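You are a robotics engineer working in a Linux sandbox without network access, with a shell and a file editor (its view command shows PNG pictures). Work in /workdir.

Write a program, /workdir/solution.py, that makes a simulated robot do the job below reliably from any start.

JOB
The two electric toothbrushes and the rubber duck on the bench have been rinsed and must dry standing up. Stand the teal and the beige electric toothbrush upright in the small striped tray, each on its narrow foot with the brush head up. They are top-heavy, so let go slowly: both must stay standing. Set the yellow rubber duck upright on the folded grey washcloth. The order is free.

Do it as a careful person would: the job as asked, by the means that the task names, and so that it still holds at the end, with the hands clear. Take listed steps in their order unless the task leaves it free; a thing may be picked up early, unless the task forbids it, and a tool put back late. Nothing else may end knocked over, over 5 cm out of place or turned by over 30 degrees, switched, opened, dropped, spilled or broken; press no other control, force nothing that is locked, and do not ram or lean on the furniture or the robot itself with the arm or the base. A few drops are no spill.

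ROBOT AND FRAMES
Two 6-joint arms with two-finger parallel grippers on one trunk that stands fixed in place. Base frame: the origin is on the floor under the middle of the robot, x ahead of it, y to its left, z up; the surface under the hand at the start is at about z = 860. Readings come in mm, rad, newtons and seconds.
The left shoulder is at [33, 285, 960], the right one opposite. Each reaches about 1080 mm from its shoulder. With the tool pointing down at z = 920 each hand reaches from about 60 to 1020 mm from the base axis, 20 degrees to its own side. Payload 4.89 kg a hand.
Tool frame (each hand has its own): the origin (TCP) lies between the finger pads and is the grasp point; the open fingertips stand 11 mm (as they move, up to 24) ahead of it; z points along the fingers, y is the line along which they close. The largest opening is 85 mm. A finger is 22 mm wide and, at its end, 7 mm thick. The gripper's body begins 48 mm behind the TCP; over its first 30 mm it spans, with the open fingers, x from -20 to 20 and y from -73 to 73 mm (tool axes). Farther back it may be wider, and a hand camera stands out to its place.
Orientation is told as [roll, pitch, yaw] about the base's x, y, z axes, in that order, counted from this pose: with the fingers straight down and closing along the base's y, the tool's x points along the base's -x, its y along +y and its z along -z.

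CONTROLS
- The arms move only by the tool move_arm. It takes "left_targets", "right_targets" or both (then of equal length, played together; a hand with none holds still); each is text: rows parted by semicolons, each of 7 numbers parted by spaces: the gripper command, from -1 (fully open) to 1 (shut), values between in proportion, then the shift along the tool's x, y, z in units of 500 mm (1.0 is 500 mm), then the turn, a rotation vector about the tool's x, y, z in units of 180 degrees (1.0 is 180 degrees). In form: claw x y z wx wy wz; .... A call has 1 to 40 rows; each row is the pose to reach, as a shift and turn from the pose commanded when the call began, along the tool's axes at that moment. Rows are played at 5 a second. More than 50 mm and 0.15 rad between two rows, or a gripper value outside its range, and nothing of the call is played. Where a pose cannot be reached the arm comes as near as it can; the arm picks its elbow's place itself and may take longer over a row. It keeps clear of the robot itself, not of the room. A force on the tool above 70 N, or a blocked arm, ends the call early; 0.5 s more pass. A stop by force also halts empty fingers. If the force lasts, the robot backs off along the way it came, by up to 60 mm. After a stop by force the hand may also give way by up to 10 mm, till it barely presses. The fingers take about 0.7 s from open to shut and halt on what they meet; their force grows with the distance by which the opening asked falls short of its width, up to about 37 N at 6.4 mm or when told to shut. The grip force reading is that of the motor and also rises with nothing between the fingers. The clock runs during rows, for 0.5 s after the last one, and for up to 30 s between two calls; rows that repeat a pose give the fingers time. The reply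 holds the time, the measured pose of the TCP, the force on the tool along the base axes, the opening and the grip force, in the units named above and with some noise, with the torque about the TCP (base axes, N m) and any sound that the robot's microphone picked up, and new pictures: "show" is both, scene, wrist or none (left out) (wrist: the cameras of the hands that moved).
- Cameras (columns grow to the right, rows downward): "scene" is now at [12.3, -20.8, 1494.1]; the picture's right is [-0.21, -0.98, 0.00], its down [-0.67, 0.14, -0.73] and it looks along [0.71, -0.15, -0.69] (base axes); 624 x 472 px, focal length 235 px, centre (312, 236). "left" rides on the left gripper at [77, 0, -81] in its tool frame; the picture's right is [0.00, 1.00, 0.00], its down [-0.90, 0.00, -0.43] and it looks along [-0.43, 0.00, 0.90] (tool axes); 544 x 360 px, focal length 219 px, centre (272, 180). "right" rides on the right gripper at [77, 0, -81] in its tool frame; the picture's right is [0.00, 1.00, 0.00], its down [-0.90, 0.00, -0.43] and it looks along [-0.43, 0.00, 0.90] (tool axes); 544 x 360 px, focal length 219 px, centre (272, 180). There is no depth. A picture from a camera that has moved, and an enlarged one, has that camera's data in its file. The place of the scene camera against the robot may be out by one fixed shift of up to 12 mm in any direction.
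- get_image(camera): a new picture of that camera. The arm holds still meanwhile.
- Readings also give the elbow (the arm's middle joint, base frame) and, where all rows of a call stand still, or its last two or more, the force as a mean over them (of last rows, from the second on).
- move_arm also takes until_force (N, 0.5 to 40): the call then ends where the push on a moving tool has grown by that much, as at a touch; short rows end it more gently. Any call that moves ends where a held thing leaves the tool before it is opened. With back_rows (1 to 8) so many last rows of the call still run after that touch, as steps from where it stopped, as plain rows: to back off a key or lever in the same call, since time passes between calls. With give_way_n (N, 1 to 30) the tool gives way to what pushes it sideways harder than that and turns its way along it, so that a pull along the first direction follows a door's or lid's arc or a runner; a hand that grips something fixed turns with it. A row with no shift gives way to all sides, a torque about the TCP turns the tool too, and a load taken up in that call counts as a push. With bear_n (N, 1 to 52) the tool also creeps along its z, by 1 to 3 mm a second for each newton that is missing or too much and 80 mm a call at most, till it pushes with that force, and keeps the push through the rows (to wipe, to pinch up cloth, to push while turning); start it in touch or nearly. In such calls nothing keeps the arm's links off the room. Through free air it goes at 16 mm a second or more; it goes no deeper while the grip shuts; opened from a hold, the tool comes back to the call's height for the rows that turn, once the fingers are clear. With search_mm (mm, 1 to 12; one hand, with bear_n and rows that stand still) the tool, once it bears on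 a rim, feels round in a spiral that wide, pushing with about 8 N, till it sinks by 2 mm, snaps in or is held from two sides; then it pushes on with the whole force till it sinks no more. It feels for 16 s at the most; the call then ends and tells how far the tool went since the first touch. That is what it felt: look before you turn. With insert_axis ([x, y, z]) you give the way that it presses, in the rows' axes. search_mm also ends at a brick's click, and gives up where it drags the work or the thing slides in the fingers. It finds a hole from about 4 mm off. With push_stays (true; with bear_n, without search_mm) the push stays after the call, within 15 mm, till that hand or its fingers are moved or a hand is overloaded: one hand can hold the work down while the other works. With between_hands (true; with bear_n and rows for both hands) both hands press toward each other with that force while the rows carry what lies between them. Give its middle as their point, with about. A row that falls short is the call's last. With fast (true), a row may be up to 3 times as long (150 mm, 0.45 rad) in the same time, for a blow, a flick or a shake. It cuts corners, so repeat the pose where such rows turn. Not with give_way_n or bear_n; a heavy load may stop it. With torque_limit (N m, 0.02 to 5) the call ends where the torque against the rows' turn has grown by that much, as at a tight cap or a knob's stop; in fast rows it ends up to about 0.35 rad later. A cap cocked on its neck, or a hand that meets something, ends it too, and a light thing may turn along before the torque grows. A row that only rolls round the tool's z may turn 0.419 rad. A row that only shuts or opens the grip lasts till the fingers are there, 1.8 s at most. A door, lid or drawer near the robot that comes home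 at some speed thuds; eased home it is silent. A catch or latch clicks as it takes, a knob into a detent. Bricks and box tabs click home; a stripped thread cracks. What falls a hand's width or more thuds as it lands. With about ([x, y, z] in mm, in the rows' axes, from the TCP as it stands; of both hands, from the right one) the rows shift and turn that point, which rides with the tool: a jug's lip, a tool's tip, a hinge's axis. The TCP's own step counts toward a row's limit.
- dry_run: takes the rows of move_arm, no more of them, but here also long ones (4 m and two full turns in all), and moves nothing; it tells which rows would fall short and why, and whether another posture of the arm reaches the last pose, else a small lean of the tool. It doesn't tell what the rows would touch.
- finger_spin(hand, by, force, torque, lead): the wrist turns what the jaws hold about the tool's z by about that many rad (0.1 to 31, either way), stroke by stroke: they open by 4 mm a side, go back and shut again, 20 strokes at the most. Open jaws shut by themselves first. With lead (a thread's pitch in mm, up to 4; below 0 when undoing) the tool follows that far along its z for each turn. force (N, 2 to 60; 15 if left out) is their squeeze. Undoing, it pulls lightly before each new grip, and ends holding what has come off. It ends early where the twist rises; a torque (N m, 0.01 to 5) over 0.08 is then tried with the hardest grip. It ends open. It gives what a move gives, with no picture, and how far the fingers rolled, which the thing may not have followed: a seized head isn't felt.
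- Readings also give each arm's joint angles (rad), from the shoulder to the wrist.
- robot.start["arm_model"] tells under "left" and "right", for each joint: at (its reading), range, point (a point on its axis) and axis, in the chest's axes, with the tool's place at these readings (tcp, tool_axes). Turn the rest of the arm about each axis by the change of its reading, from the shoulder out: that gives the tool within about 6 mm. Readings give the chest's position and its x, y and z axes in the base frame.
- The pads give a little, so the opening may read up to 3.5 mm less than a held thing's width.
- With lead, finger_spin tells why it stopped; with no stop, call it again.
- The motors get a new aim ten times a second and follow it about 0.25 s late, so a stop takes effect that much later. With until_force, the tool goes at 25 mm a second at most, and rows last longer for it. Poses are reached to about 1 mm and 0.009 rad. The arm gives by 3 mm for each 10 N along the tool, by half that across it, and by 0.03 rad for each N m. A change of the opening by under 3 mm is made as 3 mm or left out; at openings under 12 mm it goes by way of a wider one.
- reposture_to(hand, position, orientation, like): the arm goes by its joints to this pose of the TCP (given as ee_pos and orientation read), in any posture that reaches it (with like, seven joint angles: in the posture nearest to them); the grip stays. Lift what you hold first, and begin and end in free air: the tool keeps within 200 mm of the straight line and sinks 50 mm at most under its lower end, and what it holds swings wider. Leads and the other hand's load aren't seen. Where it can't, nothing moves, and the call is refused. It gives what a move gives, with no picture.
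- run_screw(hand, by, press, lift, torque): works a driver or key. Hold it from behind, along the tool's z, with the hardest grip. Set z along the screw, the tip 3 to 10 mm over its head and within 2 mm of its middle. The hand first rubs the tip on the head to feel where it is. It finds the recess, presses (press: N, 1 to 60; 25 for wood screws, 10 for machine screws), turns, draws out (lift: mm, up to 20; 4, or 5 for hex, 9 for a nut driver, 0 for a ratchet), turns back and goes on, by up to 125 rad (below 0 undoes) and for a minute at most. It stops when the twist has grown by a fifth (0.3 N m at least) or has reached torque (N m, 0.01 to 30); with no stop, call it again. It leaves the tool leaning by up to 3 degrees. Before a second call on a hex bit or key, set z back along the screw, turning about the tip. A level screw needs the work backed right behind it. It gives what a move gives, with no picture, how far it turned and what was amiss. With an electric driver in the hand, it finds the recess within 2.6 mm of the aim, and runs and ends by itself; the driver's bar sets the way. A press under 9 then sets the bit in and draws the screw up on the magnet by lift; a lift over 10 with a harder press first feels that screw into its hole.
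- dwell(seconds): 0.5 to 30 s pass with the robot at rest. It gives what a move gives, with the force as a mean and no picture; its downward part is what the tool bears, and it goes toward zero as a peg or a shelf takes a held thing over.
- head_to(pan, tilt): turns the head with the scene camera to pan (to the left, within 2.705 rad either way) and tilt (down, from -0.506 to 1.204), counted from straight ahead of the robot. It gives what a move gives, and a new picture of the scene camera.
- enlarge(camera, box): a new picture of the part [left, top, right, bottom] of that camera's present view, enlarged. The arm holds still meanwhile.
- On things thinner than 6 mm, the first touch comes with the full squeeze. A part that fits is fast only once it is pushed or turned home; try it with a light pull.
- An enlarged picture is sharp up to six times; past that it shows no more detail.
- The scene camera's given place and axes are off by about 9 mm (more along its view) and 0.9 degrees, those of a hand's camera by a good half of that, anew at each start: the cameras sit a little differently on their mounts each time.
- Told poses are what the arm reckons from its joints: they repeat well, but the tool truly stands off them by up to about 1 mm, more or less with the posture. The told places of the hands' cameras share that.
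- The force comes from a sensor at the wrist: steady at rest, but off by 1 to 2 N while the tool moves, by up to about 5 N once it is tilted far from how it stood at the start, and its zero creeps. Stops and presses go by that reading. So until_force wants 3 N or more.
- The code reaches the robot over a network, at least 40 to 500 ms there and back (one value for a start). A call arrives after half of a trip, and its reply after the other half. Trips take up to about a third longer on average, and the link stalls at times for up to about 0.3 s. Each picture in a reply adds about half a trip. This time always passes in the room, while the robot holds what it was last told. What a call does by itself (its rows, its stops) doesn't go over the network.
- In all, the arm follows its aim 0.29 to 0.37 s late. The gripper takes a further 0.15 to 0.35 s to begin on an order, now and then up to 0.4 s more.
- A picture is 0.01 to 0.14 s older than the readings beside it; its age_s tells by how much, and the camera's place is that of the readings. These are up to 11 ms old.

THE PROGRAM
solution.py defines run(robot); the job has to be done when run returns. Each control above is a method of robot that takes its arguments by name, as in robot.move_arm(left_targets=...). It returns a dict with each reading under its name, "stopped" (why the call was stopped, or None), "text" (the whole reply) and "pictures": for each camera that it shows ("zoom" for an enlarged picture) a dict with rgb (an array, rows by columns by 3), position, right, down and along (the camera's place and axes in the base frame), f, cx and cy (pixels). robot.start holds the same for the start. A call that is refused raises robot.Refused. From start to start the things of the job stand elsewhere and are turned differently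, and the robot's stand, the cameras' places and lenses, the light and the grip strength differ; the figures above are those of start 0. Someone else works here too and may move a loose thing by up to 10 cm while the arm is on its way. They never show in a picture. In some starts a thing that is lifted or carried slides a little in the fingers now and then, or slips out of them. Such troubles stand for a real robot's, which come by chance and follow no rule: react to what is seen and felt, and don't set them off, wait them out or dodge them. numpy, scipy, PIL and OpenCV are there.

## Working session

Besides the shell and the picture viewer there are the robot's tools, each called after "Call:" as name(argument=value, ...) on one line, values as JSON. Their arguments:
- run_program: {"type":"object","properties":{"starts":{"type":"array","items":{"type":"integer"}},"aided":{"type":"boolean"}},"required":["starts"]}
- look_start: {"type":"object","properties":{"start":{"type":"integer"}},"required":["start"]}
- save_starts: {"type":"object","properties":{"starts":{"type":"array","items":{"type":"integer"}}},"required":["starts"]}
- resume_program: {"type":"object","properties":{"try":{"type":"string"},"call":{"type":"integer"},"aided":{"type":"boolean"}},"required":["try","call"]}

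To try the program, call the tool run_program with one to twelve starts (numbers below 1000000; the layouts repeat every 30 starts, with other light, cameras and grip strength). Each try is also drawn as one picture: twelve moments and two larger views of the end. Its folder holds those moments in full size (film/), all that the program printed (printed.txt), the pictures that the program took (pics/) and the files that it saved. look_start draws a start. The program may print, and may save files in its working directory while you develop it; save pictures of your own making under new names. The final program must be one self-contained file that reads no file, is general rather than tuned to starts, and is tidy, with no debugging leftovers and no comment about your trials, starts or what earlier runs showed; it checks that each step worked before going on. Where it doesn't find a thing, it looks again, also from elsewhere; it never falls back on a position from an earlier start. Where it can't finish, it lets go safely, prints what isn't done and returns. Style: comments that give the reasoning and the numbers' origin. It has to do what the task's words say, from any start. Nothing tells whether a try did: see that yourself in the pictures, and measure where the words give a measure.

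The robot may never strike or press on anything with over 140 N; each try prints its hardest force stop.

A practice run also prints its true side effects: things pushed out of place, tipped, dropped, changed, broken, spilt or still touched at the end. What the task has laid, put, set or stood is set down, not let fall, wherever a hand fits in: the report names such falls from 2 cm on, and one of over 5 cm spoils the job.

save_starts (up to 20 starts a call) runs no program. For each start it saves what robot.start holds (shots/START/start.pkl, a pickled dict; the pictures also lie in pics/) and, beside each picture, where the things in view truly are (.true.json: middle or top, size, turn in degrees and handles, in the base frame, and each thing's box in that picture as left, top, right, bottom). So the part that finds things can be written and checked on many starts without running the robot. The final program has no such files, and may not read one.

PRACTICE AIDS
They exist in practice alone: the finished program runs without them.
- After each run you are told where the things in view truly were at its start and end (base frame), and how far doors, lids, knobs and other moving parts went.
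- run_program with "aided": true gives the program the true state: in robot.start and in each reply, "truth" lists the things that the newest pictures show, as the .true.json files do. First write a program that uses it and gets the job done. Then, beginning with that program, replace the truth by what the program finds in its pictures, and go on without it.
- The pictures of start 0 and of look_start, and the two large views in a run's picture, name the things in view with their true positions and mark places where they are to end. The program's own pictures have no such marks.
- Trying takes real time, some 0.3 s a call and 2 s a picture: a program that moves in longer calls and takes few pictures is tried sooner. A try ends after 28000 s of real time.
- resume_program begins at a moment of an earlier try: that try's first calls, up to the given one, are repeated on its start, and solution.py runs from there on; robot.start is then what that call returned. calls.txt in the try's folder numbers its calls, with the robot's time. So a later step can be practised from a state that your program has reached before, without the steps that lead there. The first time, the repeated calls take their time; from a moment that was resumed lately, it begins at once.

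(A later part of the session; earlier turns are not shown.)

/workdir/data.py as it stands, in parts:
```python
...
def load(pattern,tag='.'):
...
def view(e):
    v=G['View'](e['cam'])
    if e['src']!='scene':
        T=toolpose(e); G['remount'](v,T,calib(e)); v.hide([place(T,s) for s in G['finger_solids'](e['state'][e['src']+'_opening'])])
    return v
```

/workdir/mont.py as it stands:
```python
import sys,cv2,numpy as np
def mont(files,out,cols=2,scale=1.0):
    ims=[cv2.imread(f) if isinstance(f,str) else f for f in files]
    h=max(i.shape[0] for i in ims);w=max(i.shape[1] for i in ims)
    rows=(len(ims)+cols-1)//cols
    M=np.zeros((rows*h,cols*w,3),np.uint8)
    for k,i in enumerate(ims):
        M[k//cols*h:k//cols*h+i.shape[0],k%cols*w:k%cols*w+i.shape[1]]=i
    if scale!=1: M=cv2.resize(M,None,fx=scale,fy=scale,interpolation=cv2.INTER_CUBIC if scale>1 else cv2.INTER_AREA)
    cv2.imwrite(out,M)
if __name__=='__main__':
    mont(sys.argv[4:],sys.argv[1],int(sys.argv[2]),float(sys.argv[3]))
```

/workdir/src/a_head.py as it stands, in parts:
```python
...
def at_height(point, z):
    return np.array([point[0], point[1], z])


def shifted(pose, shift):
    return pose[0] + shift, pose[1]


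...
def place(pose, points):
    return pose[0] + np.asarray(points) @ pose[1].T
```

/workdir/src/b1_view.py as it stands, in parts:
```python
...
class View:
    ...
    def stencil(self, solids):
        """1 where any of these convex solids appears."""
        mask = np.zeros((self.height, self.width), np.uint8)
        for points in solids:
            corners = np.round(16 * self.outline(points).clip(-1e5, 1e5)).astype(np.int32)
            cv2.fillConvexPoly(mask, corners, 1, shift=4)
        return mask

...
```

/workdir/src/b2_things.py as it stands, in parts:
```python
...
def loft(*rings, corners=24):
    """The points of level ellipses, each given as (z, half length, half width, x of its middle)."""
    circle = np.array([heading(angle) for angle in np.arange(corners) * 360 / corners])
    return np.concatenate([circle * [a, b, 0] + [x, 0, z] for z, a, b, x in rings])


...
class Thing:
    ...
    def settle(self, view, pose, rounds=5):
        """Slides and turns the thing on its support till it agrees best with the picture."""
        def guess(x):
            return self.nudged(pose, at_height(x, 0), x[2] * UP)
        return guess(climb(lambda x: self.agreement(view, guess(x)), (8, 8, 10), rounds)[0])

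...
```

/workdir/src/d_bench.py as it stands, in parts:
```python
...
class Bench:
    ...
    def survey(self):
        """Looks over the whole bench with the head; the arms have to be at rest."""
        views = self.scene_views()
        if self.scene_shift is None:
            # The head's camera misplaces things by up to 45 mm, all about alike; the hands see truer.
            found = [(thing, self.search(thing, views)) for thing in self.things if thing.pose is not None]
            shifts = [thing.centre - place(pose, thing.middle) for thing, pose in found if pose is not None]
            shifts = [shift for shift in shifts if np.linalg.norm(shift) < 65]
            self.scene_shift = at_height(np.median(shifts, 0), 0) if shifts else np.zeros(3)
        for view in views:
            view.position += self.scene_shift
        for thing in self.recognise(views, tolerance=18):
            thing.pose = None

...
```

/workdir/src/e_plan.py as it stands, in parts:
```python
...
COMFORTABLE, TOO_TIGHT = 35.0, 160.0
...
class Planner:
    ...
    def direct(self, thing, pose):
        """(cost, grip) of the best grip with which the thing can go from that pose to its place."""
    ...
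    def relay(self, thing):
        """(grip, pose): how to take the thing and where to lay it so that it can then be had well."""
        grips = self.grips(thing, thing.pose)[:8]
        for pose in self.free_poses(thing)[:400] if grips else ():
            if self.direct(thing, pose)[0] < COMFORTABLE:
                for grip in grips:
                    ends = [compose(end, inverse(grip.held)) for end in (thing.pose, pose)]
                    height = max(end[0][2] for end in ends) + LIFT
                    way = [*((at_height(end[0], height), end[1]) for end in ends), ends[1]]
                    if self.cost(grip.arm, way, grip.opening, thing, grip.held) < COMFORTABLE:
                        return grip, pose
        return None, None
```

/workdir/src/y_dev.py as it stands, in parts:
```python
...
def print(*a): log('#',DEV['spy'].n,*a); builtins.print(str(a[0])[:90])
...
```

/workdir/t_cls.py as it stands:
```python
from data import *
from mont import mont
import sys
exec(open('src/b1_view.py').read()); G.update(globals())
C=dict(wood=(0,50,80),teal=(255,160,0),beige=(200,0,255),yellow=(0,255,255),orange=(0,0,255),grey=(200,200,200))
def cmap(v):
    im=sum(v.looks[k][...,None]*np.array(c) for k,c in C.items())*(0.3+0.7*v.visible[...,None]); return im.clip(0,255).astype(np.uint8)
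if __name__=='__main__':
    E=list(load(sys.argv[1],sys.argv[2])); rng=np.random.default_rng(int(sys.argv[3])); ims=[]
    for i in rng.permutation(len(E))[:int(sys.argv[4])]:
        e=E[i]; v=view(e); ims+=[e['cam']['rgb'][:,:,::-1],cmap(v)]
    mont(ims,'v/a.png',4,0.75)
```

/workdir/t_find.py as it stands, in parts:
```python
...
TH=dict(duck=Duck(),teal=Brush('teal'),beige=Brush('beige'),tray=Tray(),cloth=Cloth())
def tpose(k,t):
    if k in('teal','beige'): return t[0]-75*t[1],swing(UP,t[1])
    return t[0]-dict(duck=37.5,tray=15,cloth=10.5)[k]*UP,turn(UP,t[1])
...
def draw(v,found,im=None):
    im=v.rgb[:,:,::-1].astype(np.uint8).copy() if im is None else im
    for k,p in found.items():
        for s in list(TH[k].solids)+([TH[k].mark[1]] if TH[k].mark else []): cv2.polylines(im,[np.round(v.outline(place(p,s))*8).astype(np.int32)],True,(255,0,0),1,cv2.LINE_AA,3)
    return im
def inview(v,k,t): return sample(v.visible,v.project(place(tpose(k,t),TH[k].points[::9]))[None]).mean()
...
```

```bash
                print(f"Not done: the {thing.name} does not stand on the {self.bench.home_of(thing).name}.")

    @staticmethod
    def attempt(step, *arguments):
        try:
            step(*arguments)
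        except Setback as setback:
            print(f"Setback: {setback}.")

    def park(self, arm):
        arm.asked_opening = FULL_OPENING
        if np.linalg.norm(arm.aim[0] - arm.rest[0]) > 10:
            arm.travel(self.planner.route(arm, arm.rest), step=45)

    def go(self, arm, goal):
        """Moves an empty hand.  Only one arm is ever over the bench."""
        self.park(next(other for other in self.arms if other is not arm))
        arm.travel(self.planner.route(arm, goal), step=45)

    def step_back_and_look(self):
        for arm in self.arms:
            self.park(arm)
        self.bench.survey()

    def look_down_on(self, point):
        """Looks from high up, and a little from the side so that a standing brush shows its length."""
        arm = min(self.arms, key=lambda arm: np.linalg.norm(point - arm.root))
        out = at_height(point - arm.root, 0) + [0, 60 * arm.outward, 0]
        out *= min(1, 730 / np.linalg.norm(out))                # as far as the arm reaches at that height
        self.go(arm, (at_height(arm.root + out, HIGH), FINGERS_DOWN))
        view = self.bench.hand_view(arm)
        return arm, view, self.bench.recognise([view])

    def inspect(self, thing):
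        """Finds the thing and its place, from elsewhere if the head did not, and measures it from near by."""
        needed = (thing, self.bench.home_of(thing))
        for x, y in itertools.product((700, 520), (0, -250, -500, 250, 450)):
            if any(one.pose is None for one in needed):
                self.look_down_on(np.array([x, y, BENCH]))
        for one in needed:
            if one.pose is None:
                raise Setback(f"the {one.name} is nowhere to be seen")
        arm, view, missing = self.look_down_on(thing.centre)
        if thing in missing:
            thing.pose = None
            raise Setback(f"the {thing.name} is not where it seemed to be")
        if thing in self.bench.brushes:
            close = self.bench.close_view(arm, view, place(thing.pose, thing.points))
            self.bench.hide_in_front(close, thing)
            thing.measure(close)

    def put_away(self, thing):
        self.inspect(thing)
        if self.bench.is_home(thing):
            self.checked.add(thing)
            return
        planner = self.planner
        cost, grip = planner.direct(thing, thing.pose)
        stopover = None
        if cost > COMFORTABLE + 20:
            relay_grip, pose = planner.relay(thing)
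            if relay_grip and (grip is None or relay_grip.cost < grip.cost - 20):
                grip, stopover = relay_grip, pose
        if grip is None:
            raise Setback(f"there is no room to take the {thing.name}")
        arm = grip.arm
        arm.asked_opening = grip.opening
        self.go(arm, shifted(compose(thing.pose, inverse(grip.held)), grip.hover))
        load = Load(self.bench, arm, thing)
        try:
            load.take(grip)
            if stopover:
                load.lay_down(stopover)
            else:
                self.deliver(load)
        except Setback:
            load.give_up()
            raise
        if not stopover:
            self.confirm(arm, thing)

    def deliver(self, load):
        """Carries the thing over its place, making sure twice that this has not been moved, and sets it down."""
        arm, thing, home = load.arm, load.thing, self.bench.home_of(load.thing)
        for _ in range(4):
            _, stage, down = self.planner.delivery(arm, thing, arm.aim, load.held)
            if down is None:
                raise Setback(f"there is no room to set the {thing.name} down")
            spot = place(inverse(home.pose), place(down, load.held[0]))
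            load.carry(stage)
            if not self.still_there(home, self.bench.hand_view(arm), trust=0.6):
                continue
            load.carry(load.upright_on(place(home.pose, spot) + thing.clearance * UP))
            view = self.bench.hand_view(arm)
            if self.still_there(home, view, trust=0.25):
                load.set_down(place(home.pose, spot), view)
                return
        raise Setback(f"the {home.name} does not stay in one place")

    def still_there(self, home, view, trust):
        """Updates the tray or the cloth; small differences are averaged, with that weight on the new one."""
        self.bench.hide_in_front(view, home)
        pose = home.follow(view) or self.bench.search(home, [view])
        if pose is None:
            raise Setback(f"the {home.name} is out of sight")
        if home is self.bench.tray:
            pose = home.snap(view, pose, (8, 8, 0, 0, 0, 8))
        shift = pose[0] - home.pose[0]
        stayed = np.linalg.norm(shift) < 14 and angle_between(pose[1][:, 0], home.pose[1][:, 0]) < 14
        twist = Rotation.from_matrix(pose[1] @ home.pose[1].T).as_rotvec(degrees=True)
        home.pose = home.nudged(home.pose, trust * shift, trust * twist) if stayed else pose
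        return stayed

    def confirm(self, arm, thing):
        """Gives the thing time to rock or fall, and sees whether it stands where it was left."""
        self.link.call("dwell", seconds=1.0)
        view = self.bench.hand_view(arm)
        self.bench.hide_in_front(view, thing)
        pose = thing.follow(view)
        if pose is None or np.linalg.norm(pose[0] - thing.pose[0]) > 20:
            thing.pose = None
            raise Setback(f"the {thing.name} did not stay standing")
        self.checked.add(thing)


class Load:
    """One thing on its way through one hand: from the last look before the grip till it is let go."""

    def __init__(self, bench, arm, thing):
        self.bench, self.arm, self.thing = bench, arm, thing
        self.held = None                # its pose in the tool's frame while it is held
        self.origin = thing.pose
        self.way_out = arm.aim

    def holds(self):
        low, high = self.thing.grip_widths
        return self.arm.asked_opening == 0 and low < self.arm.opening < high

    def take(self, grip):
        """Aims anew from the hover, goes down by feel, and shuts only if the thing lies between the fingers."""
        arm, thing = self.arm, self.thing
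        thing.pose = self.bench.track(thing, self.bench.hand_view(arm))
        tool = compose(thing.pose, inverse(grip.held))
        self.way_out = shifted(tool, grip.hover)
        arm.travel([shifted(tool, 0.65 * grip.hover)])
        if arm.feel(tool, 6, 20):
            raise Setback(f"the fingers met something beside the {thing.name}")
        shift = place(self.bench.track(thing, self.bench.hand_view(arm)), thing.middle) - thing.centre
        if np.linalg.norm(shift) > 6:
            raise Setback(f"the {thing.name} has moved")
        self.origin = thing.pose = shifted(thing.pose, shift)
        width = np.mean(thing.grip_widths)
        arm.grip(width + 11, width + 6, 0)      # by steps, so that the first pad nudges it and does not flick it
        if not self.holds():
            raise Setback(f"the fingers shut to {arm.opening:.0f} mm, which is not the {thing.name}")
        self.held = compose(inverse(arm.pose), thing.pose)
        self.carry(shifted(arm.aim, LIFT * UP), step=15)

    def carry(self, *waypoints, step=25):
        self.way_out = None
        self.arm.travel(waypoints, pivot=self.held[0], step=step)
        if not self.holds():
            raise Setback(f"the {self.thing.name} slipped out")
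        self.thing.pose = compose(self.arm.pose, self.held)

    def upright_on(self, base):
        """The tool's pose nearest to the present one that has the thing upright on that point."""
        return stood(self.held, base, bearing(self.arm.aim[1][:, 1]) - 90)

    def measure(self, view):
        """Finds how the brush sits between the pads, where it may have sagged, turned or slid.

        Returns by how many degrees that differs from what was thought.
        """
        brush, tool = self.thing, self.arm.pose
        close = self.bench.close_view(self.arm, view, place(brush.pose, loft((-4, 16, 16, 0), (74, 16, 16, 0))))
        self.bench.hide_in_front(close, brush)
        close.position, close.axes = compose(inverse(tool), (close.position, close.axes))
        before = self.held
        for _ in range(2):
            self.held = brush.snap(close, self.held, (3, 1.5, 3, 0.5, 4, 0.5))     # the pads leave it free in their plane
        brush.pose = compose(tool, self.held)
        return angle_between(before[1][:, 2], self.held[1][:, 2])

    def set_down(self, base, view):
        arm = self.arm
        if self.thing is self.bench.duck:
            arm.feel(self.upright_on(base), 6, 3)       # the cloth is too soft to be felt, so the height decides
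        else:
            self.measure(view)
            self.carry(self.upright_on(base + self.thing.clearance * UP))
            if arm.feel(self.upright_on(base + 9 * UP), 4, 4):
                raise Setback(f"the {self.thing.name} caught on its way into the tray")
            self.carry()
            if self.measure(self.bench.hand_view(arm)) > 2:
                self.carry(self.upright_on(base + 9 * UP))
            if not arm.feel(self.upright_on(base - 10 * UP), 3.5, 1.2):
                raise Setback(f"the {self.thing.name} found no floor")
        if not self.holds():
            raise Setback(f"the {self.thing.name} slipped out")
        self.let_go(backed_off(arm.aim))

    def lay_down(self, pose):
        """Lays the thing on the bench.  It is never pressed down, as a brush may lie on its power key."""
        arm = self.arm
        tool = compose(pose, inverse(self.held))
        self.carry((at_height(tool[0], max(tool[0][2] + LIFT, arm.aim[0][2])), tool[1]))
        self.carry(shifted(tool, 22 * UP), step=12)
        if self.thing in self.bench.brushes:
            self.measure(self.bench.hand_view(arm))
            tool = compose(pose, inverse(self.held))
        self.carry(shifted(tool, 8 * UP), step=8)
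        arm.feel(shifted(tool, 1.5 * UP), 3, 0.7)
        self.let_go(shifted(arm.aim, 80 * UP))

    def let_go(self, way_out):
        """Opens by the smallest steps that the gripper makes, so that the thing settles between the pads."""
        self.thing.pose = compose(self.arm.pose, self.held)
        self.held, self.way_out = None, way_out
        self.arm.grip(*self.thing.release)
        self.arm.travel([way_out], step=15)

    def give_up(self):
        """Puts back what is still held; else opens and leaves without sweeping over what has fallen."""
        arm = self.arm
        if self.held and self.holds():
            try:
                self.carry(shifted(arm.aim, max(BENCH + LIFT - place(arm.pose, self.held[0])[2], 1) * UP), step=10)
                self.lay_down(self.origin)
                return
            except Setback as setback:
                print(f"Setback: {setback}.")
            if self.held and self.holds():
                arm.feel(shifted(arm.aim, -2 * LIFT * UP), 3.5, 2)
        if self.held:
            self.thing.pose = None
        if arm.asked_opening == 0:
            arm.grip(*self.thing.release)
        arm.play(glide([arm.aim, self.way_out or shifted(arm.aim, 80 * UP)], step=20))


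def run(robot):
    Job(robot).run()
EOF
python3 - <<'EOF'
s=open('/workdir/src/b2_things.py').read()
s=s.replace('''    grip_widths = (24.0, 30.5)      # 28 mm where it is held; the pads give by up to 3.5 mm
''','''    grip_widths = (24.0, 30.5)      # 28 mm where it is held; the pads give by up to 3.5 mm
    release = (24, 27, 30, 33, 36, 42, 52)
    clearance = 44.0                # over the tray's floor, so that the foot passes 18 mm over the rim
    LYING = BENCH + 16.5            # the height of its middle: 14.5 on its side, 17 on its key
''')
s=s.replace('''    grip_widths = (58.0, 76.0)      # 68 mm over the wings
''','''    grip_widths = (58.0, 76.0)      # 68 mm over the wings
    release = (66, 72, 78, 85)
    clearance = 19.0                # over the cloth
''')
s=s.replace('''        """Lying, with the axis 14 to 17 mm up as it rests on its side or on its key; or standing."""
        lying = [(BENCH + 16, swing''','''        lying = [(self.LYING, swing''')
s=s.replace('''    def likeness(self, view, pose):
        """Unlike the brown''','''    def measure(self, view):
        """Finds height and slope too, from the handle's width in an enlarged view: it may lie on something."""
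        pose = self.settle(view, self.pose)
        if self.axis[2] > 0.9:
            self.pose = pose
            return
        for _ in range(3):
            pose = self.snap(view, pose, (10, 10, 10, 8, 8, 8))
        self.pose = pose
        if self.centre[2] < self.LYING + 7 and abs(self.axis[2]) < 0.12:       # flat, for all that can be told
            rotation = swing(UP, at_height(self.axis, 0.025))
            middle = view.unproject(view.project(self.centre), self.LYING)
            self.pose = self.settle(view, (middle - rotation @ self.middle, rotation))

    def likeness(self, view, pose):
        """Unlike the brown''')
s=s.replace("    pass_grade = 0.6\n","    pass_grade = 0.6\n    least_showing = 0.7     # of less than this share of it, a picture tells too little\n")
s=s.replace("    slack = 9.0\n","    slack = 9.0\n    least_showing = 0.5\n").replace("    slack = 6.0\n","    slack = 6.0\n    least_showing = 0.55\n")
s=s.replace('''        walls = [box((-64''','''        self.walls = [box((-64''').replace("        walls += [box","        self.walls += [box").replace("(*walls, box","(*self.walls, box")
open('/workdir/src/b2_things.py','w').write(s)
s=open('/workdir/src/e_plan.py').read()
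s=s.replace("\n# held: the thing","# Costs count millimetres of missing room; a part that would overlap another by 8 mm is too tight.\nCOMFORTABLE, TOO_TIGHT = 35.0, 160.0\n\n# held: the thing")
open('/workdir/src/e_plan.py','w').write(s)
EOF
cat > src/y_dev.py <<'EOF'


# ======================= DEV ONLY =======================
import pickle, builtins, sys, time, traceback
LOG=[]; DEV={}
def log(*a):
    with open('log.txt','a') as f: builtins.print(*a,file=f)
def print(*a): log('#',DEV['spy'].n,*a); builtins.print(str(a[0])[:90])
def parse(truth,prev):
    out={}
    hs=[np.array(t['centre']) for t in truth if t['name']=='toothbrush head']
    bs=[t for t in truth if t['name']=='electric toothbrush']
    for i,t in enumerate(bs):
        c=np.array(t['centre'])
        if len(bs)==2: name=('beige','teal')[i]
        elif 'teal' in prev and 'beige' in prev: name=min(('beige','teal'),key=lambda k:np.linalg.norm(prev[k][0]-c))
        else: name='teal' if c[1]>130 else 'beige'
        h=[h for h in hs if abs(np.linalg.norm(h-c)-111.5)<3]
        if h: ax=unit(h[0]-c)
        elif t['tilt']<5: ax=UP
        elif name in prev and np.linalg.norm(prev[name][0]-c)<6: ax=prev[name][1]
        else: ax=heading(t['yaw']-90)*np.sin(np.radians(t['tilt']))+UP*np.cos(np.radians(t['tilt']))
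        out[name]=(c,ax,t['tilt'],bool(h))
    for t in truth:
        k={'rubber duck':'duck','folded washcloth':'cloth','striped tray':'tray','trinket tray':'tray'}.get(t['name'])
        if t['name']=='trinket tray': out.setdefault(k,(at_height(t.get('centre') or t['top'],875),t['yaw'],0))
        elif k: out[k]=(np.array(t['centre']),t['yaw'],t['tilt'])
    return out
class Spy:
    def __init__(s,robot): s.r=robot; s.start=robot.start; s.Refused=robot.Refused; s.n=0; s.state=dict(robot.start); s.W=parse(robot.start.get('truth') or [],{})
    def __getattr__(s,name):
        def f(**kw):
            r=getattr(s.r,name)(**kw); s.n+=1; s.state.update(r)
            if r.get('stopped'): log('   #',s.n,'STOP',r['stopped'][:90])
            for l in r['text'].split('\n'):
                if 'heard' in l: log('   #',s.n,l)
            s.W.update(parse(r.get('truth') or [],s.W))
            fr=sys._getframe(1); names=[]; thing=''
            while fr:
                if fr.f_code.co_name not in('call','f','g','run','attempt','hand_view','enlarged','put_away','<listcomp>') and 'self' in fr.f_locals: names.append(fr.f_code.co_name)
                if fr.f_code.co_name=='put_away': thing=key(fr.f_locals['thing'])
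                if fr.f_code.co_name=='run': break
                fr=fr.f_back
            for c,p in (r.get('pictures') or {}).items():
                job=DEV.get('job')
                LOG.append(dict(n=s.n,tag=thing+':'+'/'.join(names[::-1]),name=c,src=kw.get('camera',c),cam={k:v for k,v in p.items() if k!='rgb'},truth=r.get('truth'),belief={key(t):t.pose for t in job.bench.things} if job else {},state={k:v for k,v in s.state.items() if k not in('pictures','truth','text','arm_model')}))
            return r
        return f
def key(t): return {'rubber':'duck','striped':'tray','washcloth':'cloth'}.get(t.name.split()[0],t.name.split()[0])
def errs(*things):
    W=DEV['spy'].W; out=[]
    for t in things:
        k=key(t)
        if t.pose is None: out.append(k+' NONE')
        elif k not in W: out.append(f'{k} @{t.centre.round()}'+(f' up{t.axis[2]:.2f} b{bearing(t.axis):.0f}' if k in('teal','beige') else ''))
        elif k in('teal','beige'): out.append(f'{k} {(t.centre-W[k][0]).round()} {angle_between(t.axis,W[k][1]):.1f}')
        else:
            m=dict(duck=360,tray=180,cloth=180)[k]; out.append(f'{k} {(t.pose[0]+dict(duck=37.5,tray=15,cloth=10.5)[k]*UP-W[k][0]).round()} {(bearing(t.pose[1][:,0])-W[k][1]+m/2)%m-m/2:.0f}')
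    return ' | '.join(out).replace('. ',' ').replace('.]',']').replace('  ',' ')
def wrap(cls,name,report):
    old=getattr(cls,name)
    def g(self,*a,**k):
        t=time.process_time(); r=old(self,*a,**k); log(DEV['spy'].n,cls.__name__[0]+'.'+name,'%.1fs'%(time.process_time()-t),report(self,r,*a)); return r
    setattr(cls,name,g)
gs=lambda g: g and f'{g.arm.side} cost {g.cost:.0f} lean {np.degrees(np.arcsin(-g.held[1][2,2].clip(-1,1))):.0f} open {g.opening}'
wrap(Bench,'survey',lambda s,r:errs(*s.things))
wrap(Job,'look_down_on',lambda s,r,p:errs(*s.bench.things)+' missing '+str([key(t) for t in r[2]]))
wrap(Brush,'measure',lambda s,r,v:errs(s)+' z %.0f'%s.centre[2])
wrap(Planner,'relay',lambda s,r,t:f'{gs(r[0])} {r[1] and (place(r[1],t.middle)-t.centre).round()} {r[1] and round(bearing(r[1][1][:,2]))}')
wrap(Load,'take',lambda s,r,g:gs(g)+f' opening {s.arm.opening}')
wrap(Load,'measure',lambda s,r,v:errs(s.thing)+' change %.1f'%r)
wrap(Job,'still_there',lambda s,r,h,v:errs(h)+f' {r}')
wrap(Load,'let_go',lambda s,r,w:f'{s.thing.pose[0].round(1)} heading {bearing(s.arm.aim[1][:,1])-90:.0f}')
wrap(Job,'confirm',lambda s,r,a,t:errs(t))
def run(robot):
    np.set_printoptions(precision=1,suppress=True)
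    DEV['spy']=spy=Spy(robot)
    try:
        DEV['job']=job=Job(spy); log('start',errs(*job.bench.things),list(job.bench.mounts))
        if 'prelude' in globals(): prelude(job,spy)
        job.run(); log('END t',spy.state['time'],{k:(v[0],v[2]) for k,v in spy.W.items()})
    except Exception: log(traceback.format_exc()); builtins.print(traceback.format_exc()[-400:])
    finally: pickle.dump(LOG,open('log.pkl','wb'))
EOF
cat > build.py <<'EOF'
import sys
parts=['a_head','b1_view','b2_things','c_arm','d_bench','e_plan','f_job']+sys.argv[1:]
open('/workdir/solution.py','w').write('\n\n\n'.join(open(f'/workdir/src/{p}.py').read().strip('\n') for p in parts)+'\n')
EOF
sed -i 's/^import itertools$/import itertools\nfrom collections import namedtuple/' src/a_head.py
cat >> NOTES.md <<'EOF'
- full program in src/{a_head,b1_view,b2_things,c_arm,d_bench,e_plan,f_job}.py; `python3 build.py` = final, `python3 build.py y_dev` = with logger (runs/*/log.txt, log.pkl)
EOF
python3 build.py && cat > t_plan.py <<'EOF'
import pickle,sys,time,json
exec(open('solution.py').read())
import data
np.set_printoptions(precision=0,suppress=True)
class R: Refused=KeyError
for n in map(int,sys.argv[1:] or range(30)):
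    r=R(); r.start=pickle.load(open(f'shots/{n}/start.pkl','rb')); t0=time.time(); job=Job(r); B=job.bench; W={}
    for c in('scene','left','right'): W.update(data.parse(json.load(open(f'shots/{n}/pics/000_{c}.true.json'))['things'],W))
    out=[]
    for k,t in zip(('duck','beige','teal','tray','cloth'),B.things):
        if k not in W: out.append('?'); continue
        P=(W[k][0]-75*unit(np.array([1,0,.03])),swing(UP,[1,0,.03])) if k in('teal','beige') else (at_height(W[k][0],860),turn(UP,W[k][1]))
        out.append('-' if t.pose is None else '%.0f'%np.linalg.norm(t.pose[0]-P[0])); t.pose=P
    if any(t.pose is None for t in B.things): print(n,out); continue
    B.cluttered[:]=False
    for a in job.arms:
        v=B.hand_view(a,r.start['pictures'][a.side]); v.hide([place(t.pose,s) for t in B.things for s in t.bulk]); B.map_clutter(v)
    s=''
    for t in B.things[:3]:
        p=job.planner; c,g=p.direct(t,t.pose)
        if g is None:
            g,pose=p.relay(t)
            if g is None: s+=' FAIL'; continue
            s+=f' relay {g.arm.side[0]}{g.cost:.0f} {(place(pose,t.middle)-t.centre)[:2]} {bearing(pose[1][:,2]):.0f}'; t.pose=pose; c,g=p.direct(t,t.pose)
        d=p.delivery(g.arm,t,shifted(compose(t.pose,inverse(g.held)),LIFT*UP),g.held); t.pose=compose(d[2],g.held)
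        s+=f' | {g.arm.side[0]} {g.cost:.0f}+{d[0]:.0f} L{np.degrees(np.arcsin(-g.held[1][2,2].clip(-1,1))):.0f} o{g.opening:.0f} h{bearing(d[2][1][:,1])-90:.0f}'
    print(n,','.join(out),s,'%.0fs'%(time.time()-t0))
EOF
python3 t_plan.py
```

```text
0 2,4,6,3,10  | r 14+0 L90 o85 h-21 relay l16 [-60. -40.] 0 | r 25+10 L30 o60 h40 | l 13+0 L40 o60 h-40 3s
1 0,5,8,-,2  | r 14+0 L90 o85 h-28 relay r16 [-40. -20.] 0 | r 25+1 L30 o60 h40 | l 13+0 L40 o60 h-40 3s
2 3,2,6,-,3  | r 15+0 L90 o85 h-83 relay r28 [-60.  20.] 0 | r 25+3 L30 o60 h40 | l 13+0 L40 o60 h-40 3s
3 6,4,5,4,3  | r 15+0 L90 o85 h84 | r 25+4 L30 o60 h40 | l 12+1 L40 o60 h-40 3s
4 1,3,5,-,4  | r 13+0 L90 o85 h-20 relay r15 [-20. -20.] 0 | r 25+2 L30 o60 h40 | l 25+0 L40 o60 h-40 3s
5 2,6,2,1,5  | r 12+0 L90 o85 h-18 relay r16 [-40. -20.] 0 | r 25+6 L30 o60 h40 | l 13+0 L40 o60 h-40 3s
6 2,5,12,1,10  | r 15+0 L90 o85 h82 relay r16 [ -60. -140.] 0 | r 19+3 L35 o60 h40 | l 25+0 L30 o60 h-40 4s
7 1,3,2,6,7  | r 14+0 L90 o85 h-52 | l 51+4 L30 o60 h-60 | l 12+0 L40 o60 h-40 3s
8 4,5,5,2,5  | l 16+0 L90 o85 h-53 relay l17 [-120.  -20.] 0 | l 25+9 L30 o60 h-60 | l 19+2 L35 o60 h-40 3s
9 2,4,12,-,6  | r 16+0 L90 o85 h0 relay l17 [-60. -20.] 30 | l 26+6 L30 o60 h-40 | l 19+4 L35 o60 h-60 3s
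10 2,4,3,-,5  | r 15+0 L90 o85 h-88 relay l24 [-60.  20.] 0 | l 25+1 L30 o60 h-40 | l 13+0 L40 o60 h-40 2s
11 2,4,3,-,7  | r 12+0 L90 o85 h13 relay r16 [0. 0.] -30 | r 26+2 L30 o60 h40 | l 13+0 L40 o60 h-40 3s
12 1,4,3,5,2  | r 14+0 L90 o85 h-17 | l 43+3 L30 o60 h-40 | l 12+0 L40 o60 h-40 2s
13 2,5,2,2,2  | r 14+0 L90 o85 h-16 | r 25+0 L30 o60 h40 | l 12+4 L40 o60 h-60 2s
14 4,4,6,2,3  | r 15+0 L90 o85 h-57 relay l16 [-40.  40.] 0 | l 25+6 L30 o60 h-60 | l 18+0 L40 o60 h-40 3s
15 5,6,9,6,7  | r 15+0 L90 o85 h43 relay r24 [-120. -160.] 0 | r 13+9 L40 o60 h40 | l 13+6 L40 o60 h-60 4s
16 2,3,3,1,6  | r 12+0 L90 o85 h-22 | r 20+3 L35 o60 h40 | l 13+0 L40 o60 h-40 2s
17 5,3,5,16,4  | r 10+0 L90 o85 h2 | r 25+9 L30 o60 h40 | l 12+0 L40 o60 h-40 3s
18 2,4,3,-,2  | r 13+0 L90 o85 h-7 relay r28 [-60.  20.] 0 | r 25+5 L30 o60 h40 | l 13+4 L40 o60 h-60 3s
19 2,3,3,3,6  | r 15+0 L90 o85 h-67 relay r16 [-60.   0.] 0 | r 25+2 L30 o60 h40 | l 28+0 L40 o60 h-40 3s
20 6,5,9,3,2  | r 12+0 L90 o85 h-32 relay r15 [-40.   0.] 0 | r 25+2 L30 o60 h40 | l 14+0 L40 o60 h-40 3s
21 6,420,5,5,1  | r 15+0 L90 o85 h-10 relay r17 [ -80. -100.] 0 | r 20+1 L35 o60 h40 | l 19+0 L35 o60 h-40 3s
22 3,5,7,3,6  | r 16+0 L90 o85 h75 relay r17 [-100.    0.] 0 | r 25+2 L30 o60 h40 | l 19+0 L35 o60 h-40 3s
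23 4,5,5,3,4  | r 13+0 L90 o85 h-41 | r 27+0 L30 o60 h40 | l 12+0 L40 o60 h-40 2s
24 1,5,4,2,4  | r 15+0 L90 o85 h71 relay r15 [-40.   0.] 0 | r 25+3 L30 o60 h40 | l 17+0 L40 o60 h-40 3s
25 2,2,6,1,3  | r 16+0 L90 o85 h31 relay l17 [-100.   20.] 0 | l 25+4 L30 o60 h-60 | l 19+0 L35 o60 h-40 3s
26 1,3,5,2,6  | r 14+0 L90 o85 h12 relay r16 [-40. -20.] 0 | r 25+8 L30 o60 h40 | l 15+4 L40 o60 h-60 3s
27 1,4,7,4,1  | r 15+0 L90 o85 h-32 relay r26 [-120. -140.] 0 | r 13+0 L40 o60 h40 | l 13+0 L40 o60 h-40 3s
28 2,2,3,-,3  | r 14+0 L90 o85 h40 relay l16 [-60.   0.] 0 | l 25+2 L30 o60 h-40 | l 13+0 L40 o60 h-40 2s
29 1,6,10,2,3  | r 15+0 L90 o85 h-51 relay l25 [-60.  20.] 0 | l 25+1 L30 o60 h-40 | l 13+0 L40 o60 h-40 3s
```

```bash
cd /workdir; python3 - <<'EOF'
s=open('src/e_plan.py').read()
s=s.replace("            if self.direct(thing, pose)[0] < COMFORTABLE:\n","            if all(self.direct(thing, shifted(pose, [spare, 0, 0]))[0] < COMFORTABLE for spare in (20, 0)):\n")
open('src/e_plan.py','w').write(s)
s=open('src/d_bench.py').read()
a=s.index("        if self.scene_shift is None:"); b=s.index("        for view in views:\n            view.position +=")
s=s[:a]+'''        if self.scene_shift is None:
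            self.scene_shift = self.compare_cameras(views)
'''+s[b:]
s=s.replace('''    @staticmethod
    def search(''','''    def compare_cameras(self, views):
        """The head's camera misplaces all things about alike, by up to 45 mm; the hands' see truer.

        Returns the shift that mends that, and forgets the things on which the cameras disagree.
        """
        shifts = []
        for thing in self.things:
            pose = None if thing.pose is None else self.search(thing, views)
            if pose is not None and np.linalg.norm(shift := thing.centre - place(pose, thing.middle)) < 65:
                shifts.append(shift)
            else:
                thing.pose = None
        return at_height(np.median(shifts, 0), 0) if shifts else np.zeros(3)

    @staticmethod
    def search(''')
open('src/d_bench.py','w').write(s)
EOF
python3 build.py y_dev
```

```text
(no output)
```

Call:
run_program(starts=[0,3], aided=true)

```text
start 0: the program ran to its end; ended at 193 s after 121 calls; force stops 0; side effects: none; picture: runs/008_start0/film.png
truly, at the start (base frame, mm): electric toothbrush middle [754.0, 20.0, 877.0], turned 90.0 degrees; trinket tray top [616.0, 105.0, 864.0], turned -1.0 degrees; electric toothbrush middle [711.0, 335.0, 877.0], turned 90.0 degrees; rubber duck middle [651.0, -111.0, 898.0], turned 159.0 degrees; folded washcloth middle [717.0, -382.0, 870.0], turned 88.0 degrees; striped tray middle [616.0, 105.0, 875.0], turned -1.0 degrees; rechargeable battery middle [805.0, 180.0, 867.0], turned 110.0 degrees; press-on nail stand middle [805.0, -250.0, 872.0], turned 90.0 degrees; rechargeable battery middle [850.0, 180.0, 867.0], turned 100.0 degrees; toothbrush head middle [822.0, 335.0, 880.0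], turned 90.0 degrees; makeup brush middle [795.0, 341.0, 866.0], turned 88.0 degrees; gel brush middle [805.0, -88.0, 865.0], turned 96.0 degrees; makeup brush middle [845.0, 341.0, 866.0], turned 93.0 degrees; rechargeable battery middle [895.0, 180.0, 867.0], turned 90.0 degrees; toothbrush head middle [866.0, 20.0, 880.0], turned 90.0 degrees; press-on nail stand middle [885.0, -250.0, 872.0], turned 90.0 degrees
truly, at the end (base frame, mm): electric toothbrush middle [650.0, 84.0, 939.0], turned 129.0 degrees; trinket tray top [616.0, 105.0, 864.0], turned -1.0 degrees; electric toothbrush middle [582.0, 129.0, 939.0], turned 58.0 degrees; rubber duck middle [723.0, -381.0, 919.0], turned 158.0 degrees; folded washcloth middle [717.0, -382.0, 870.0], turned 87.0 degrees
truly, parts that move: nails drawer slides from 0 (shut) to 285 (open) mm: 0 at the start, 0 to 0 on the way, 0 at the end; uv start key slides from 0 (shut) to 2 (open) mm: -0 at the start, -0 to -0 on the way, -0 at the end; dental drawer slides from 0 (shut) to 285 (open) mm: 0 at the start, 0 to 0 on the way, 0 at the end; nail lamp key slides from 0 (shut) to 2 (open) mm: -0 at the start, -0 to -0 on the way, -0 at the end; toothbrush power key slides from 0 (shut) to 2 (open) mm: 0.2 at the start, -0 to 0.2 on the way, -0 at the end; sunday lid turns from 0 (shut) to 120 (open) degrees: -0 at the start, -0 to -0 on the way, -0 at the end; saturday lid turns from 0 (shut) to 120 (open) degrees: -0 at the start, -0 to -0 on the way, -0 at the end
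Setback: the left arm did not get through: stopped in row 3 (left hand): the held thing le

start 3: the program ran to its end; ended at 196 s after 125 calls; force stops 0; side effects: none; picture: runs/008_start3/film.png
truly, at the start (base frame, mm): electric toothbrush middle [704.0, -30.0, 877.0], turned 90.0 degrees; trinket tray top [554.0, 97.0, 864.0], turned 24.0 degrees; electric toothbrush middle [661.0, 285.0, 877.0], turned 90.0 degrees; rubber duck middle [641.0, -181.0, 898.0], turned 84.0 degrees; folded washcloth middle [567.0, -310.0, 870.0], turned -99.0 degrees; press-on nail stand middle [755.0, -300.0, 872.0], turned 90.0 degrees; gel brush middle [755.0, -138.0, 865.0], turned 96.0 degrees; striped tray middle [554.0, 97.0, 875.0], turned 24.0 degrees; makeup brush middle [745.0, 291.0, 866.0], turned 88.0 degrees; press-on nail stand middle [835.0, -300.0, 872.0], turned 90.0 degrees; toothbrush head middle [772.0, 285.0, 880.0], turned 90.0 degrees; toothbrush middle [755.0, -500.0, 868.0], turned 92.0 degrees; gel polish pot middle [845.0, -180.0, 869.0], turned 90.0 degrees; rechargeable battery middle [755.0, 130.0, 867.0], turned 110.0 degrees; makeup brush middle [795.0, 291.0, 866.0], turned 93.0 degrees; rechargeable battery middle [800.0, 130.0, 867.0], turned 100.0 degrees
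truly, at the end (base frame, mm): electric toothbrush middle [529.0, 61.0, 939.0], turned 130.0 degrees; trinket tray top [554.0, 97.0, 864.0], turned 24.0 degrees; electric toothbrush middle [578.0, 132.0, 939.0], turned 49.0 degrees; rubber duck middle [564.0, -308.0, 919.0], turned 83.0 degrees; folded washcloth middle [567.0, -310.0, 870.0], turned -99.0 degrees
truly, parts that move: nail lamp key slides from 0 (shut) to 2 (open) mm: -0 at the start, -0 to -0 on the way, -0 at the end; nails drawer slides from 0 (shut) to 285 (open) mm: 0 at the start, 0 to 0 on the way, 0 at the end; toothbrush power key slides from 0 (shut) to 2 (open) mm: 0.2 at the start, -0 to 0.2 on the way, -0 at the end; dental drawer slides from 0 (shut) to 285 (open) mm: 0 at the start, 0 to 0 on the way, 0 at the end; sunday lid turns from 0 (shut) to 120 (open) degrees: -0 at the start, -0 to -0 on the way, -0 at the end; saturday lid turns from 0 (shut) to 120 (open) degrees: -0 at the start, -0 to -0 on the way, -0 at the end; brush washer switch turns from -8 (shut) to 8 (open) degrees: -8 at the start, -8 to -8 on the way, -8 at the end
Setback: there is no room to take the teal toothbrush.
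Setback: there is no room to take the teal toothbrush.
Setback: there is no room to take the teal toothbrush.
Setback: there is no room to take the teal toothbrush.
Setback: there is no room to take the teal toothbrush.
Setback: there is no room to take the teal toothbrush.
Not done: the teal toothbrush does not stand on the striped tray.
```

```bash
cd /workdir; cut -c1-200 runs/008_start0/log.txt; echo; tail -n 32 runs/008_start3/log.txt | head -n 14| cut -c1-200
```

```text
start duck [ 2 -1 -0] 0 | beige [ 3 -0 -0] 2.0 | teal [ 5 0 -0] 2.0 | tray [ 2 -1 0] 0 | cloth [10 -1 0] -2 ['left', 'right']
5 B.survey 2.4s duck [ 2 -1 -0] 0 | beige [ 3 -0 -0] 2.0 | teal [ 5 0 -0] 2.0 | tray [ 2 -1 0] 0 | cloth [10 -1 0] -2
7 J.look_down_on 0.1s duck [ 2 1 -0] -1 | beige [ 5 1 -0] 2.0 | teal [ 5 0 -0] 2.0 | tray [ 2 -1 0] 0 | cloth [ 6 -0 0] -2 missing []
14 L.take 0.1s right cost 14 lean 90 open 85.0 opening 68.0
16 J.still_there 0.0s cloth [6 1 0] -2 True
18 J.still_there 0.0s cloth [5 1 0] -2 True
   # 19 STOP stopped in row 7 (right hand): the force on the tool changed by as much as was asked; the 
21 L.let_go 0.0s [ 722.9 -380.8  884.9] heading -23
23 J.confirm 0.0s duck [-0 0 3] -1
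27 B.survey 0.2s duck [ 5 -2 -0] -1 | beige [ 5 1 -0] 2.0 | teal [ 5 0 -0] 2.0 | tray [ 2 -1 0] 0 | cloth [5 1 0] -1
29 J.look_down_on 0.1s duck [ 5 -2 -0] -1 | beige [ 2 -0 -0] 1.7 | teal [ 2 -0 -0] 2.0 | tray [ 2 -0 0] 0 | cloth [5 1 0] -1 missing []
30 B.measure 0.1s beige [ 2 -0 -0] 0.1 z 876
30 P.relay 1.1s left cost 16 lean -0 open 60 [-80. -40.   0.] 0
   # 37 STOP stopped in row 3 (left hand): the held thing left the tool; the commanded pose is now the 
   # 37 heard: click
# 39 Setback: the left arm did not get through: stopped in row 3 (left hand): the held thing left the tool; the commanded pose is now the measured one.
43 B.survey 0.9s duck [ 5 -2 -0] -1 | beige [ 6 -0 -0] 1.6 | teal [ 2 -0 -0] 2.0 | tray [ 2 -0 0] 0 | cloth [5 1 0] -1
45 J.look_down_on 0.1s duck [ 5 -2 -0] -1 | beige [ 0 -0 -0] 1.6 | teal [ 1 -0 -0] 2.0 | tray [ 1 -0 0] 0 | cloth [5 1 0] -1 missing []
46 B.measure 0.1s beige [ 1 -0 -0] 0.2 z 876
46 P.relay 0.9s left cost 16 lean 0 open 60 [-80. -40.   0.] 0
53 L.take 0.1s left cost 16 lean 0 open 60 opening 27.3
57 L.measure 0.1s beige [0 0 1] 0.4 change 0.4
61 L.let_go 0.0s [592.1 -18.9 875.4] heading 0
65 B.survey 0.2s duck [ 5 -2 -0] -1 | beige [0 2 1] 0.5 | teal [ 1 -0 -0] 2.0 | tray [ 1 -0 0] 0 | cloth [5 1 0] -1
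67 J.look_down_on 0.1s duck [ 3 -1 -0] 2 | beige [2 1 1] 0.5 | teal [ 6 5 -0] 2.4 | tray [ 1 -0 0] 0 | cloth [ 5 -1 0] -1 missing []
68 B.measure 0.1s beige [ 2 1 -0] 0.2 z 876
75 L.take 0.1s right cost 20 lean 35 open 60 opening 27.3
77 J.still_there 0.0s tray [1 1 0] 0 True
79 J.still_there 0.0s tray [1 0 0] 0 True
80 L.measure 0.1s beige [-2 -2 0] 2.7 change 2.9
84 L.measure 0.1s beige [-2 -1 0] 3.3 change 0.3
   # 85 STOP stopped in row 11 (right hand): the force on the tool changed by as much as was asked; the
87 L.let_go 0.0s [650.6  85.2 864.8] heading 40
89 J.confirm 0.0s beige [0 1 1] 0.7
93 B.survey 0.2s duck [ 3 -1 -0] 2 | beige [0 1 1] 0.3 | teal [ 6 5 -0] 2.4 | tray [1 0 0] 0 | cloth [ 5 -1 0] -1
95 J.look_down_on 0.1s duck [ 3 -1 -0] 2 | beige [0 1 1] 0.7 | teal [ 1 -0 -0] 1.7 | tray [1 3 0] 0 | cloth [ 5 -1 0] -1 missing []
96 B.measure 0.1s teal [ 1 -1 -0] 0.2 z 876
103 L.take 0.1s left cost 13 lean 40 open 60 opening 27.3
105 J.still_there 0.0s tray [-0 4 0] 0 True
107 J.still_there 0.0s tray [-2 3 0] -1 True
108 L.measure 0.1s teal [-1 -0 -1] 0.7 change 1.1
112 L.measure 0.1s teal [ 1 -1 -1] 0.7 change 1.3
   # 113 STOP stopped in row 11 (left hand): the force on the tool changed by as much as was asked; the 
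115 L.let_go 0.0s [581.3 129.2 863.4] heading -40
117 J.confirm 0.0s teal [-1 -0 -1] 0.5
121 B.survey 0.2s duck [ 3 -1 -0] 2 | beige [0 1 1] 0.3 | teal [-1 -0 -1] 0.5 | tray [-2 3 0] -1 | cloth [ 5 -1 0] -1
END t 192.4 {'beige': (array([650.,  84., 939.]), 0), 'teal': (array([582., 129., 939.]), 0), 'tray': (array([616., 105., 875.]), 0), 'duck': (array([ 723., -381.,  919.]), 0), 'cloth': (array([ 717.,

85 J.look_down_on 0.3s duck [ 1 -3 -0] 4 | beige [2 3 0] 0.2 | teal [376 697 -62] 90.5 | tray [1 2 0] -0 | cloth [11 -0 0] 5 missing []
86 B.measure 0.1s teal [368 697 -62] 89.1 z 876
86 P.relay 0.0s None None None
# 86 Setback: there is no room to take the teal toothbrush.
90 B.survey 0.7s duck [ 1 -3 -0] 4 | beige [2 3 0] 0.4 | teal [ 81 28 -62] 90.0 | tray [1 2 0] -0 | cloth [11 -0 0] 5
92 J.look_down_on 0.3s duck [ 1 -3 -0] 4 | beige [2 3 0] 0.2 | teal [380 699 -62] 90.5 | tray [1 2 0] -0 | cloth [11 -0 0] 5 missing []
93 B.measure 0.1s teal [372 699 -62] 89.1 z 876
93 P.relay 0.0s None None None
# 93 Setback: there is no room to take the teal toothbrush.
97 B.survey 0.6s duck [ 1 -3 -0] 4 | beige [2 3 0] 0.4 | teal [ 81 28 -62] 90.0 | tray [1 2 0] -0 | cloth [11 -0 0] 5
99 J.look_down_on 0.3s duck [ 1 -3 -0] 4 | beige [2 3 0] 0.2 | teal [377 698 -62] 90.5 | tray [1 2 0] -0 | cloth [11 -0 0] 5 missing []
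100 B.measure 0.1s teal [376 704 -64] 83.4 z 875
100 P.relay 0.0s None None None
# 100 Setback: there is no room to take the teal toothbrush.
```

```bash
cd /workdir; cat > show.py <<'EOF'
# show.py RUN n1,n2.. [scale] : picture + class map with the belief held when it was taken
from t_find import *
from t_cls import cmap
ims=[]
for spec in sys.argv[2:]:
    run,ns=spec.split(':')
    for e in load('runs/'+run):
        if str(e['n']) in ns.split(','):
            v=view(e); F={k:p for k,p in e['belief'].items() if p is not None}; print(e['n'],e['tag'],e['file'])
            ims+=[v.rgb[:,:,::-1].astype(np.uint8),draw(v,F,cmap(v))]
mont(ims,'v/a.png',4,float(sys.argv[1]))
EOF
grep -n "^7[0-9]\|^8[0-4]" runs/008_start3/log.txt | cut -c1-170; python3 show.py 0.75 008_start3:79,82,83,85
```

```text
26:70 L.measure 0.1s teal [ 0 -1 -1] 0.3 change 0.7
27:74 L.measure 0.1s teal [ 1 -1 0] 0.5 change 0.4
29:77 L.let_go 0.0s [578.4 130.5 864.1] heading -40
30:79 J.confirm 0.0s teal [ 0 -2 0] 0.5
31:83 B.survey 0.7s duck [ 1 -3 -0] 4 | beige [-4 10 0] 0.4 | teal [ 81 28 -62] 90.0 | tray [1 1 0] -0 | cloth [11 -0 0] 5
79 teal:confirm runs/008_start3/pics/097_left.png
82 :step_back_and_look/survey/scene_views runs/008_start3/pics/101_zoom.png
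83 :step_back_and_look/survey/scene_views runs/008_start3/pics/102_zoom.png
85 teal:inspect/look_down_on runs/008_start3/pics/104_left.png
```

View /workdir/v/a.png

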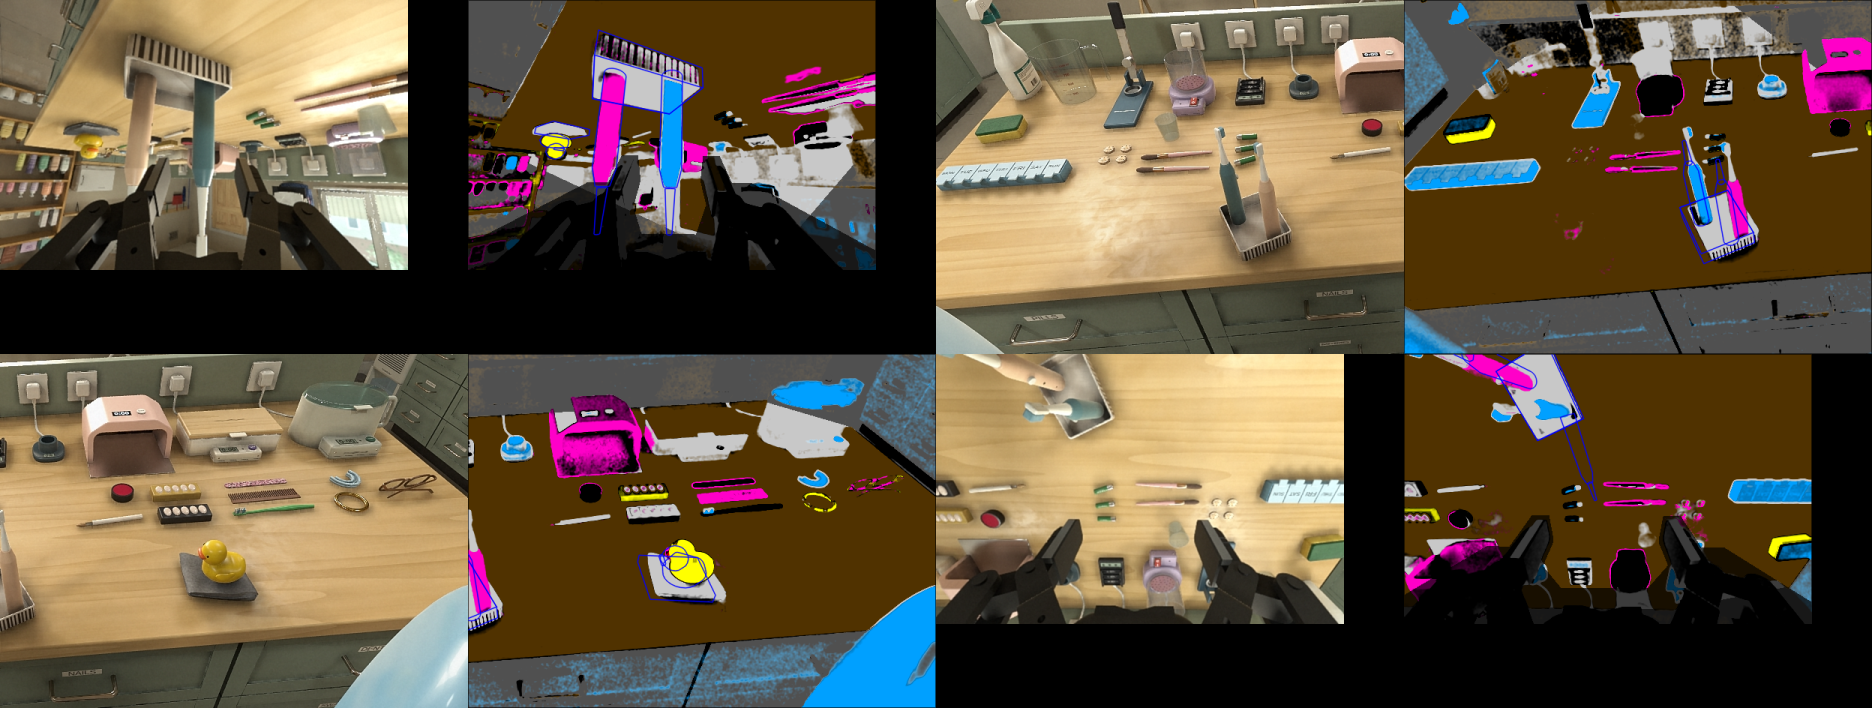

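```bash
cd /workdir; cat > t1.py <<'EOF'
from t_find import *
S=pickle.load(open('colours.pkl','rb')); rng=np.random.default_rng(0); T=[]
for e in load('runs/00[678]*','final|teal_back|look_down|survey|confirm'):
    if 'teal' not in e['T'] or e['T']['teal'][2]>3: continue
    v=view(e); p=tpose('teal',e['T']['teal']); th=TH['teal']
    if inview(v,'teal',e['T']['teal'])<.6: continue
    if e['src']=='scene':
        q=TH['tray'].search(v)[1]
        if q is None: continue
        p=th.settle(v,shifted(p,q[0]-tpose('tray',e['W']['tray'])[0]))
    sm=cv2.GaussianBlur(v.rgb,(0,0),.9); L=np.log(sm+8); F=np.dstack([L[...,0]-L[...,1],L[...,1]-L[...,2],L[...,1]])
    m=(F[...,0]>0.05)&(F[...,0]<0.4)&(F[...,1]>0.22)&(F[...,1]<0.75)&(sm[...,1]>80)&(sm[...,0]<250)
    F=F-np.median(F[m],0); x=F[(v.stencil([place(p,loft((32,11.5,11.5,0),(129,11,11,0)))])*v.visible)>0]; T.append(x[rng.integers(len(x),size=500)])
S['st']=np.concatenate(T); print(len(T))
im=np.full((700,800,3),255,np.uint8)
for t in range(0,800,100): cv2.line(im,(t,0),(t,700),(0,0,0) if t==600 else (220,220,220)); cv2.line(im,(0,t),(800,t),(0,0,0) if t==200 else (220,220,220))
for k,c in dict(wood=(0,120,200),beige=(200,0,255),tray=(0,160,0),cloth=(0,0,0),teal=(255,200,0),st=(255,0,0)).items():
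    for a,b in S[k][rng.permutation(len(S[k]))[:8000],:2]: im[int(200-b*1000)%700,int(600+a*1000)%800]=c
cv2.imwrite('v/a.png',cv2.erode(im,np.ones((2,2),np.uint8)))
EOF
python3 t1.py
```

```text
33
```

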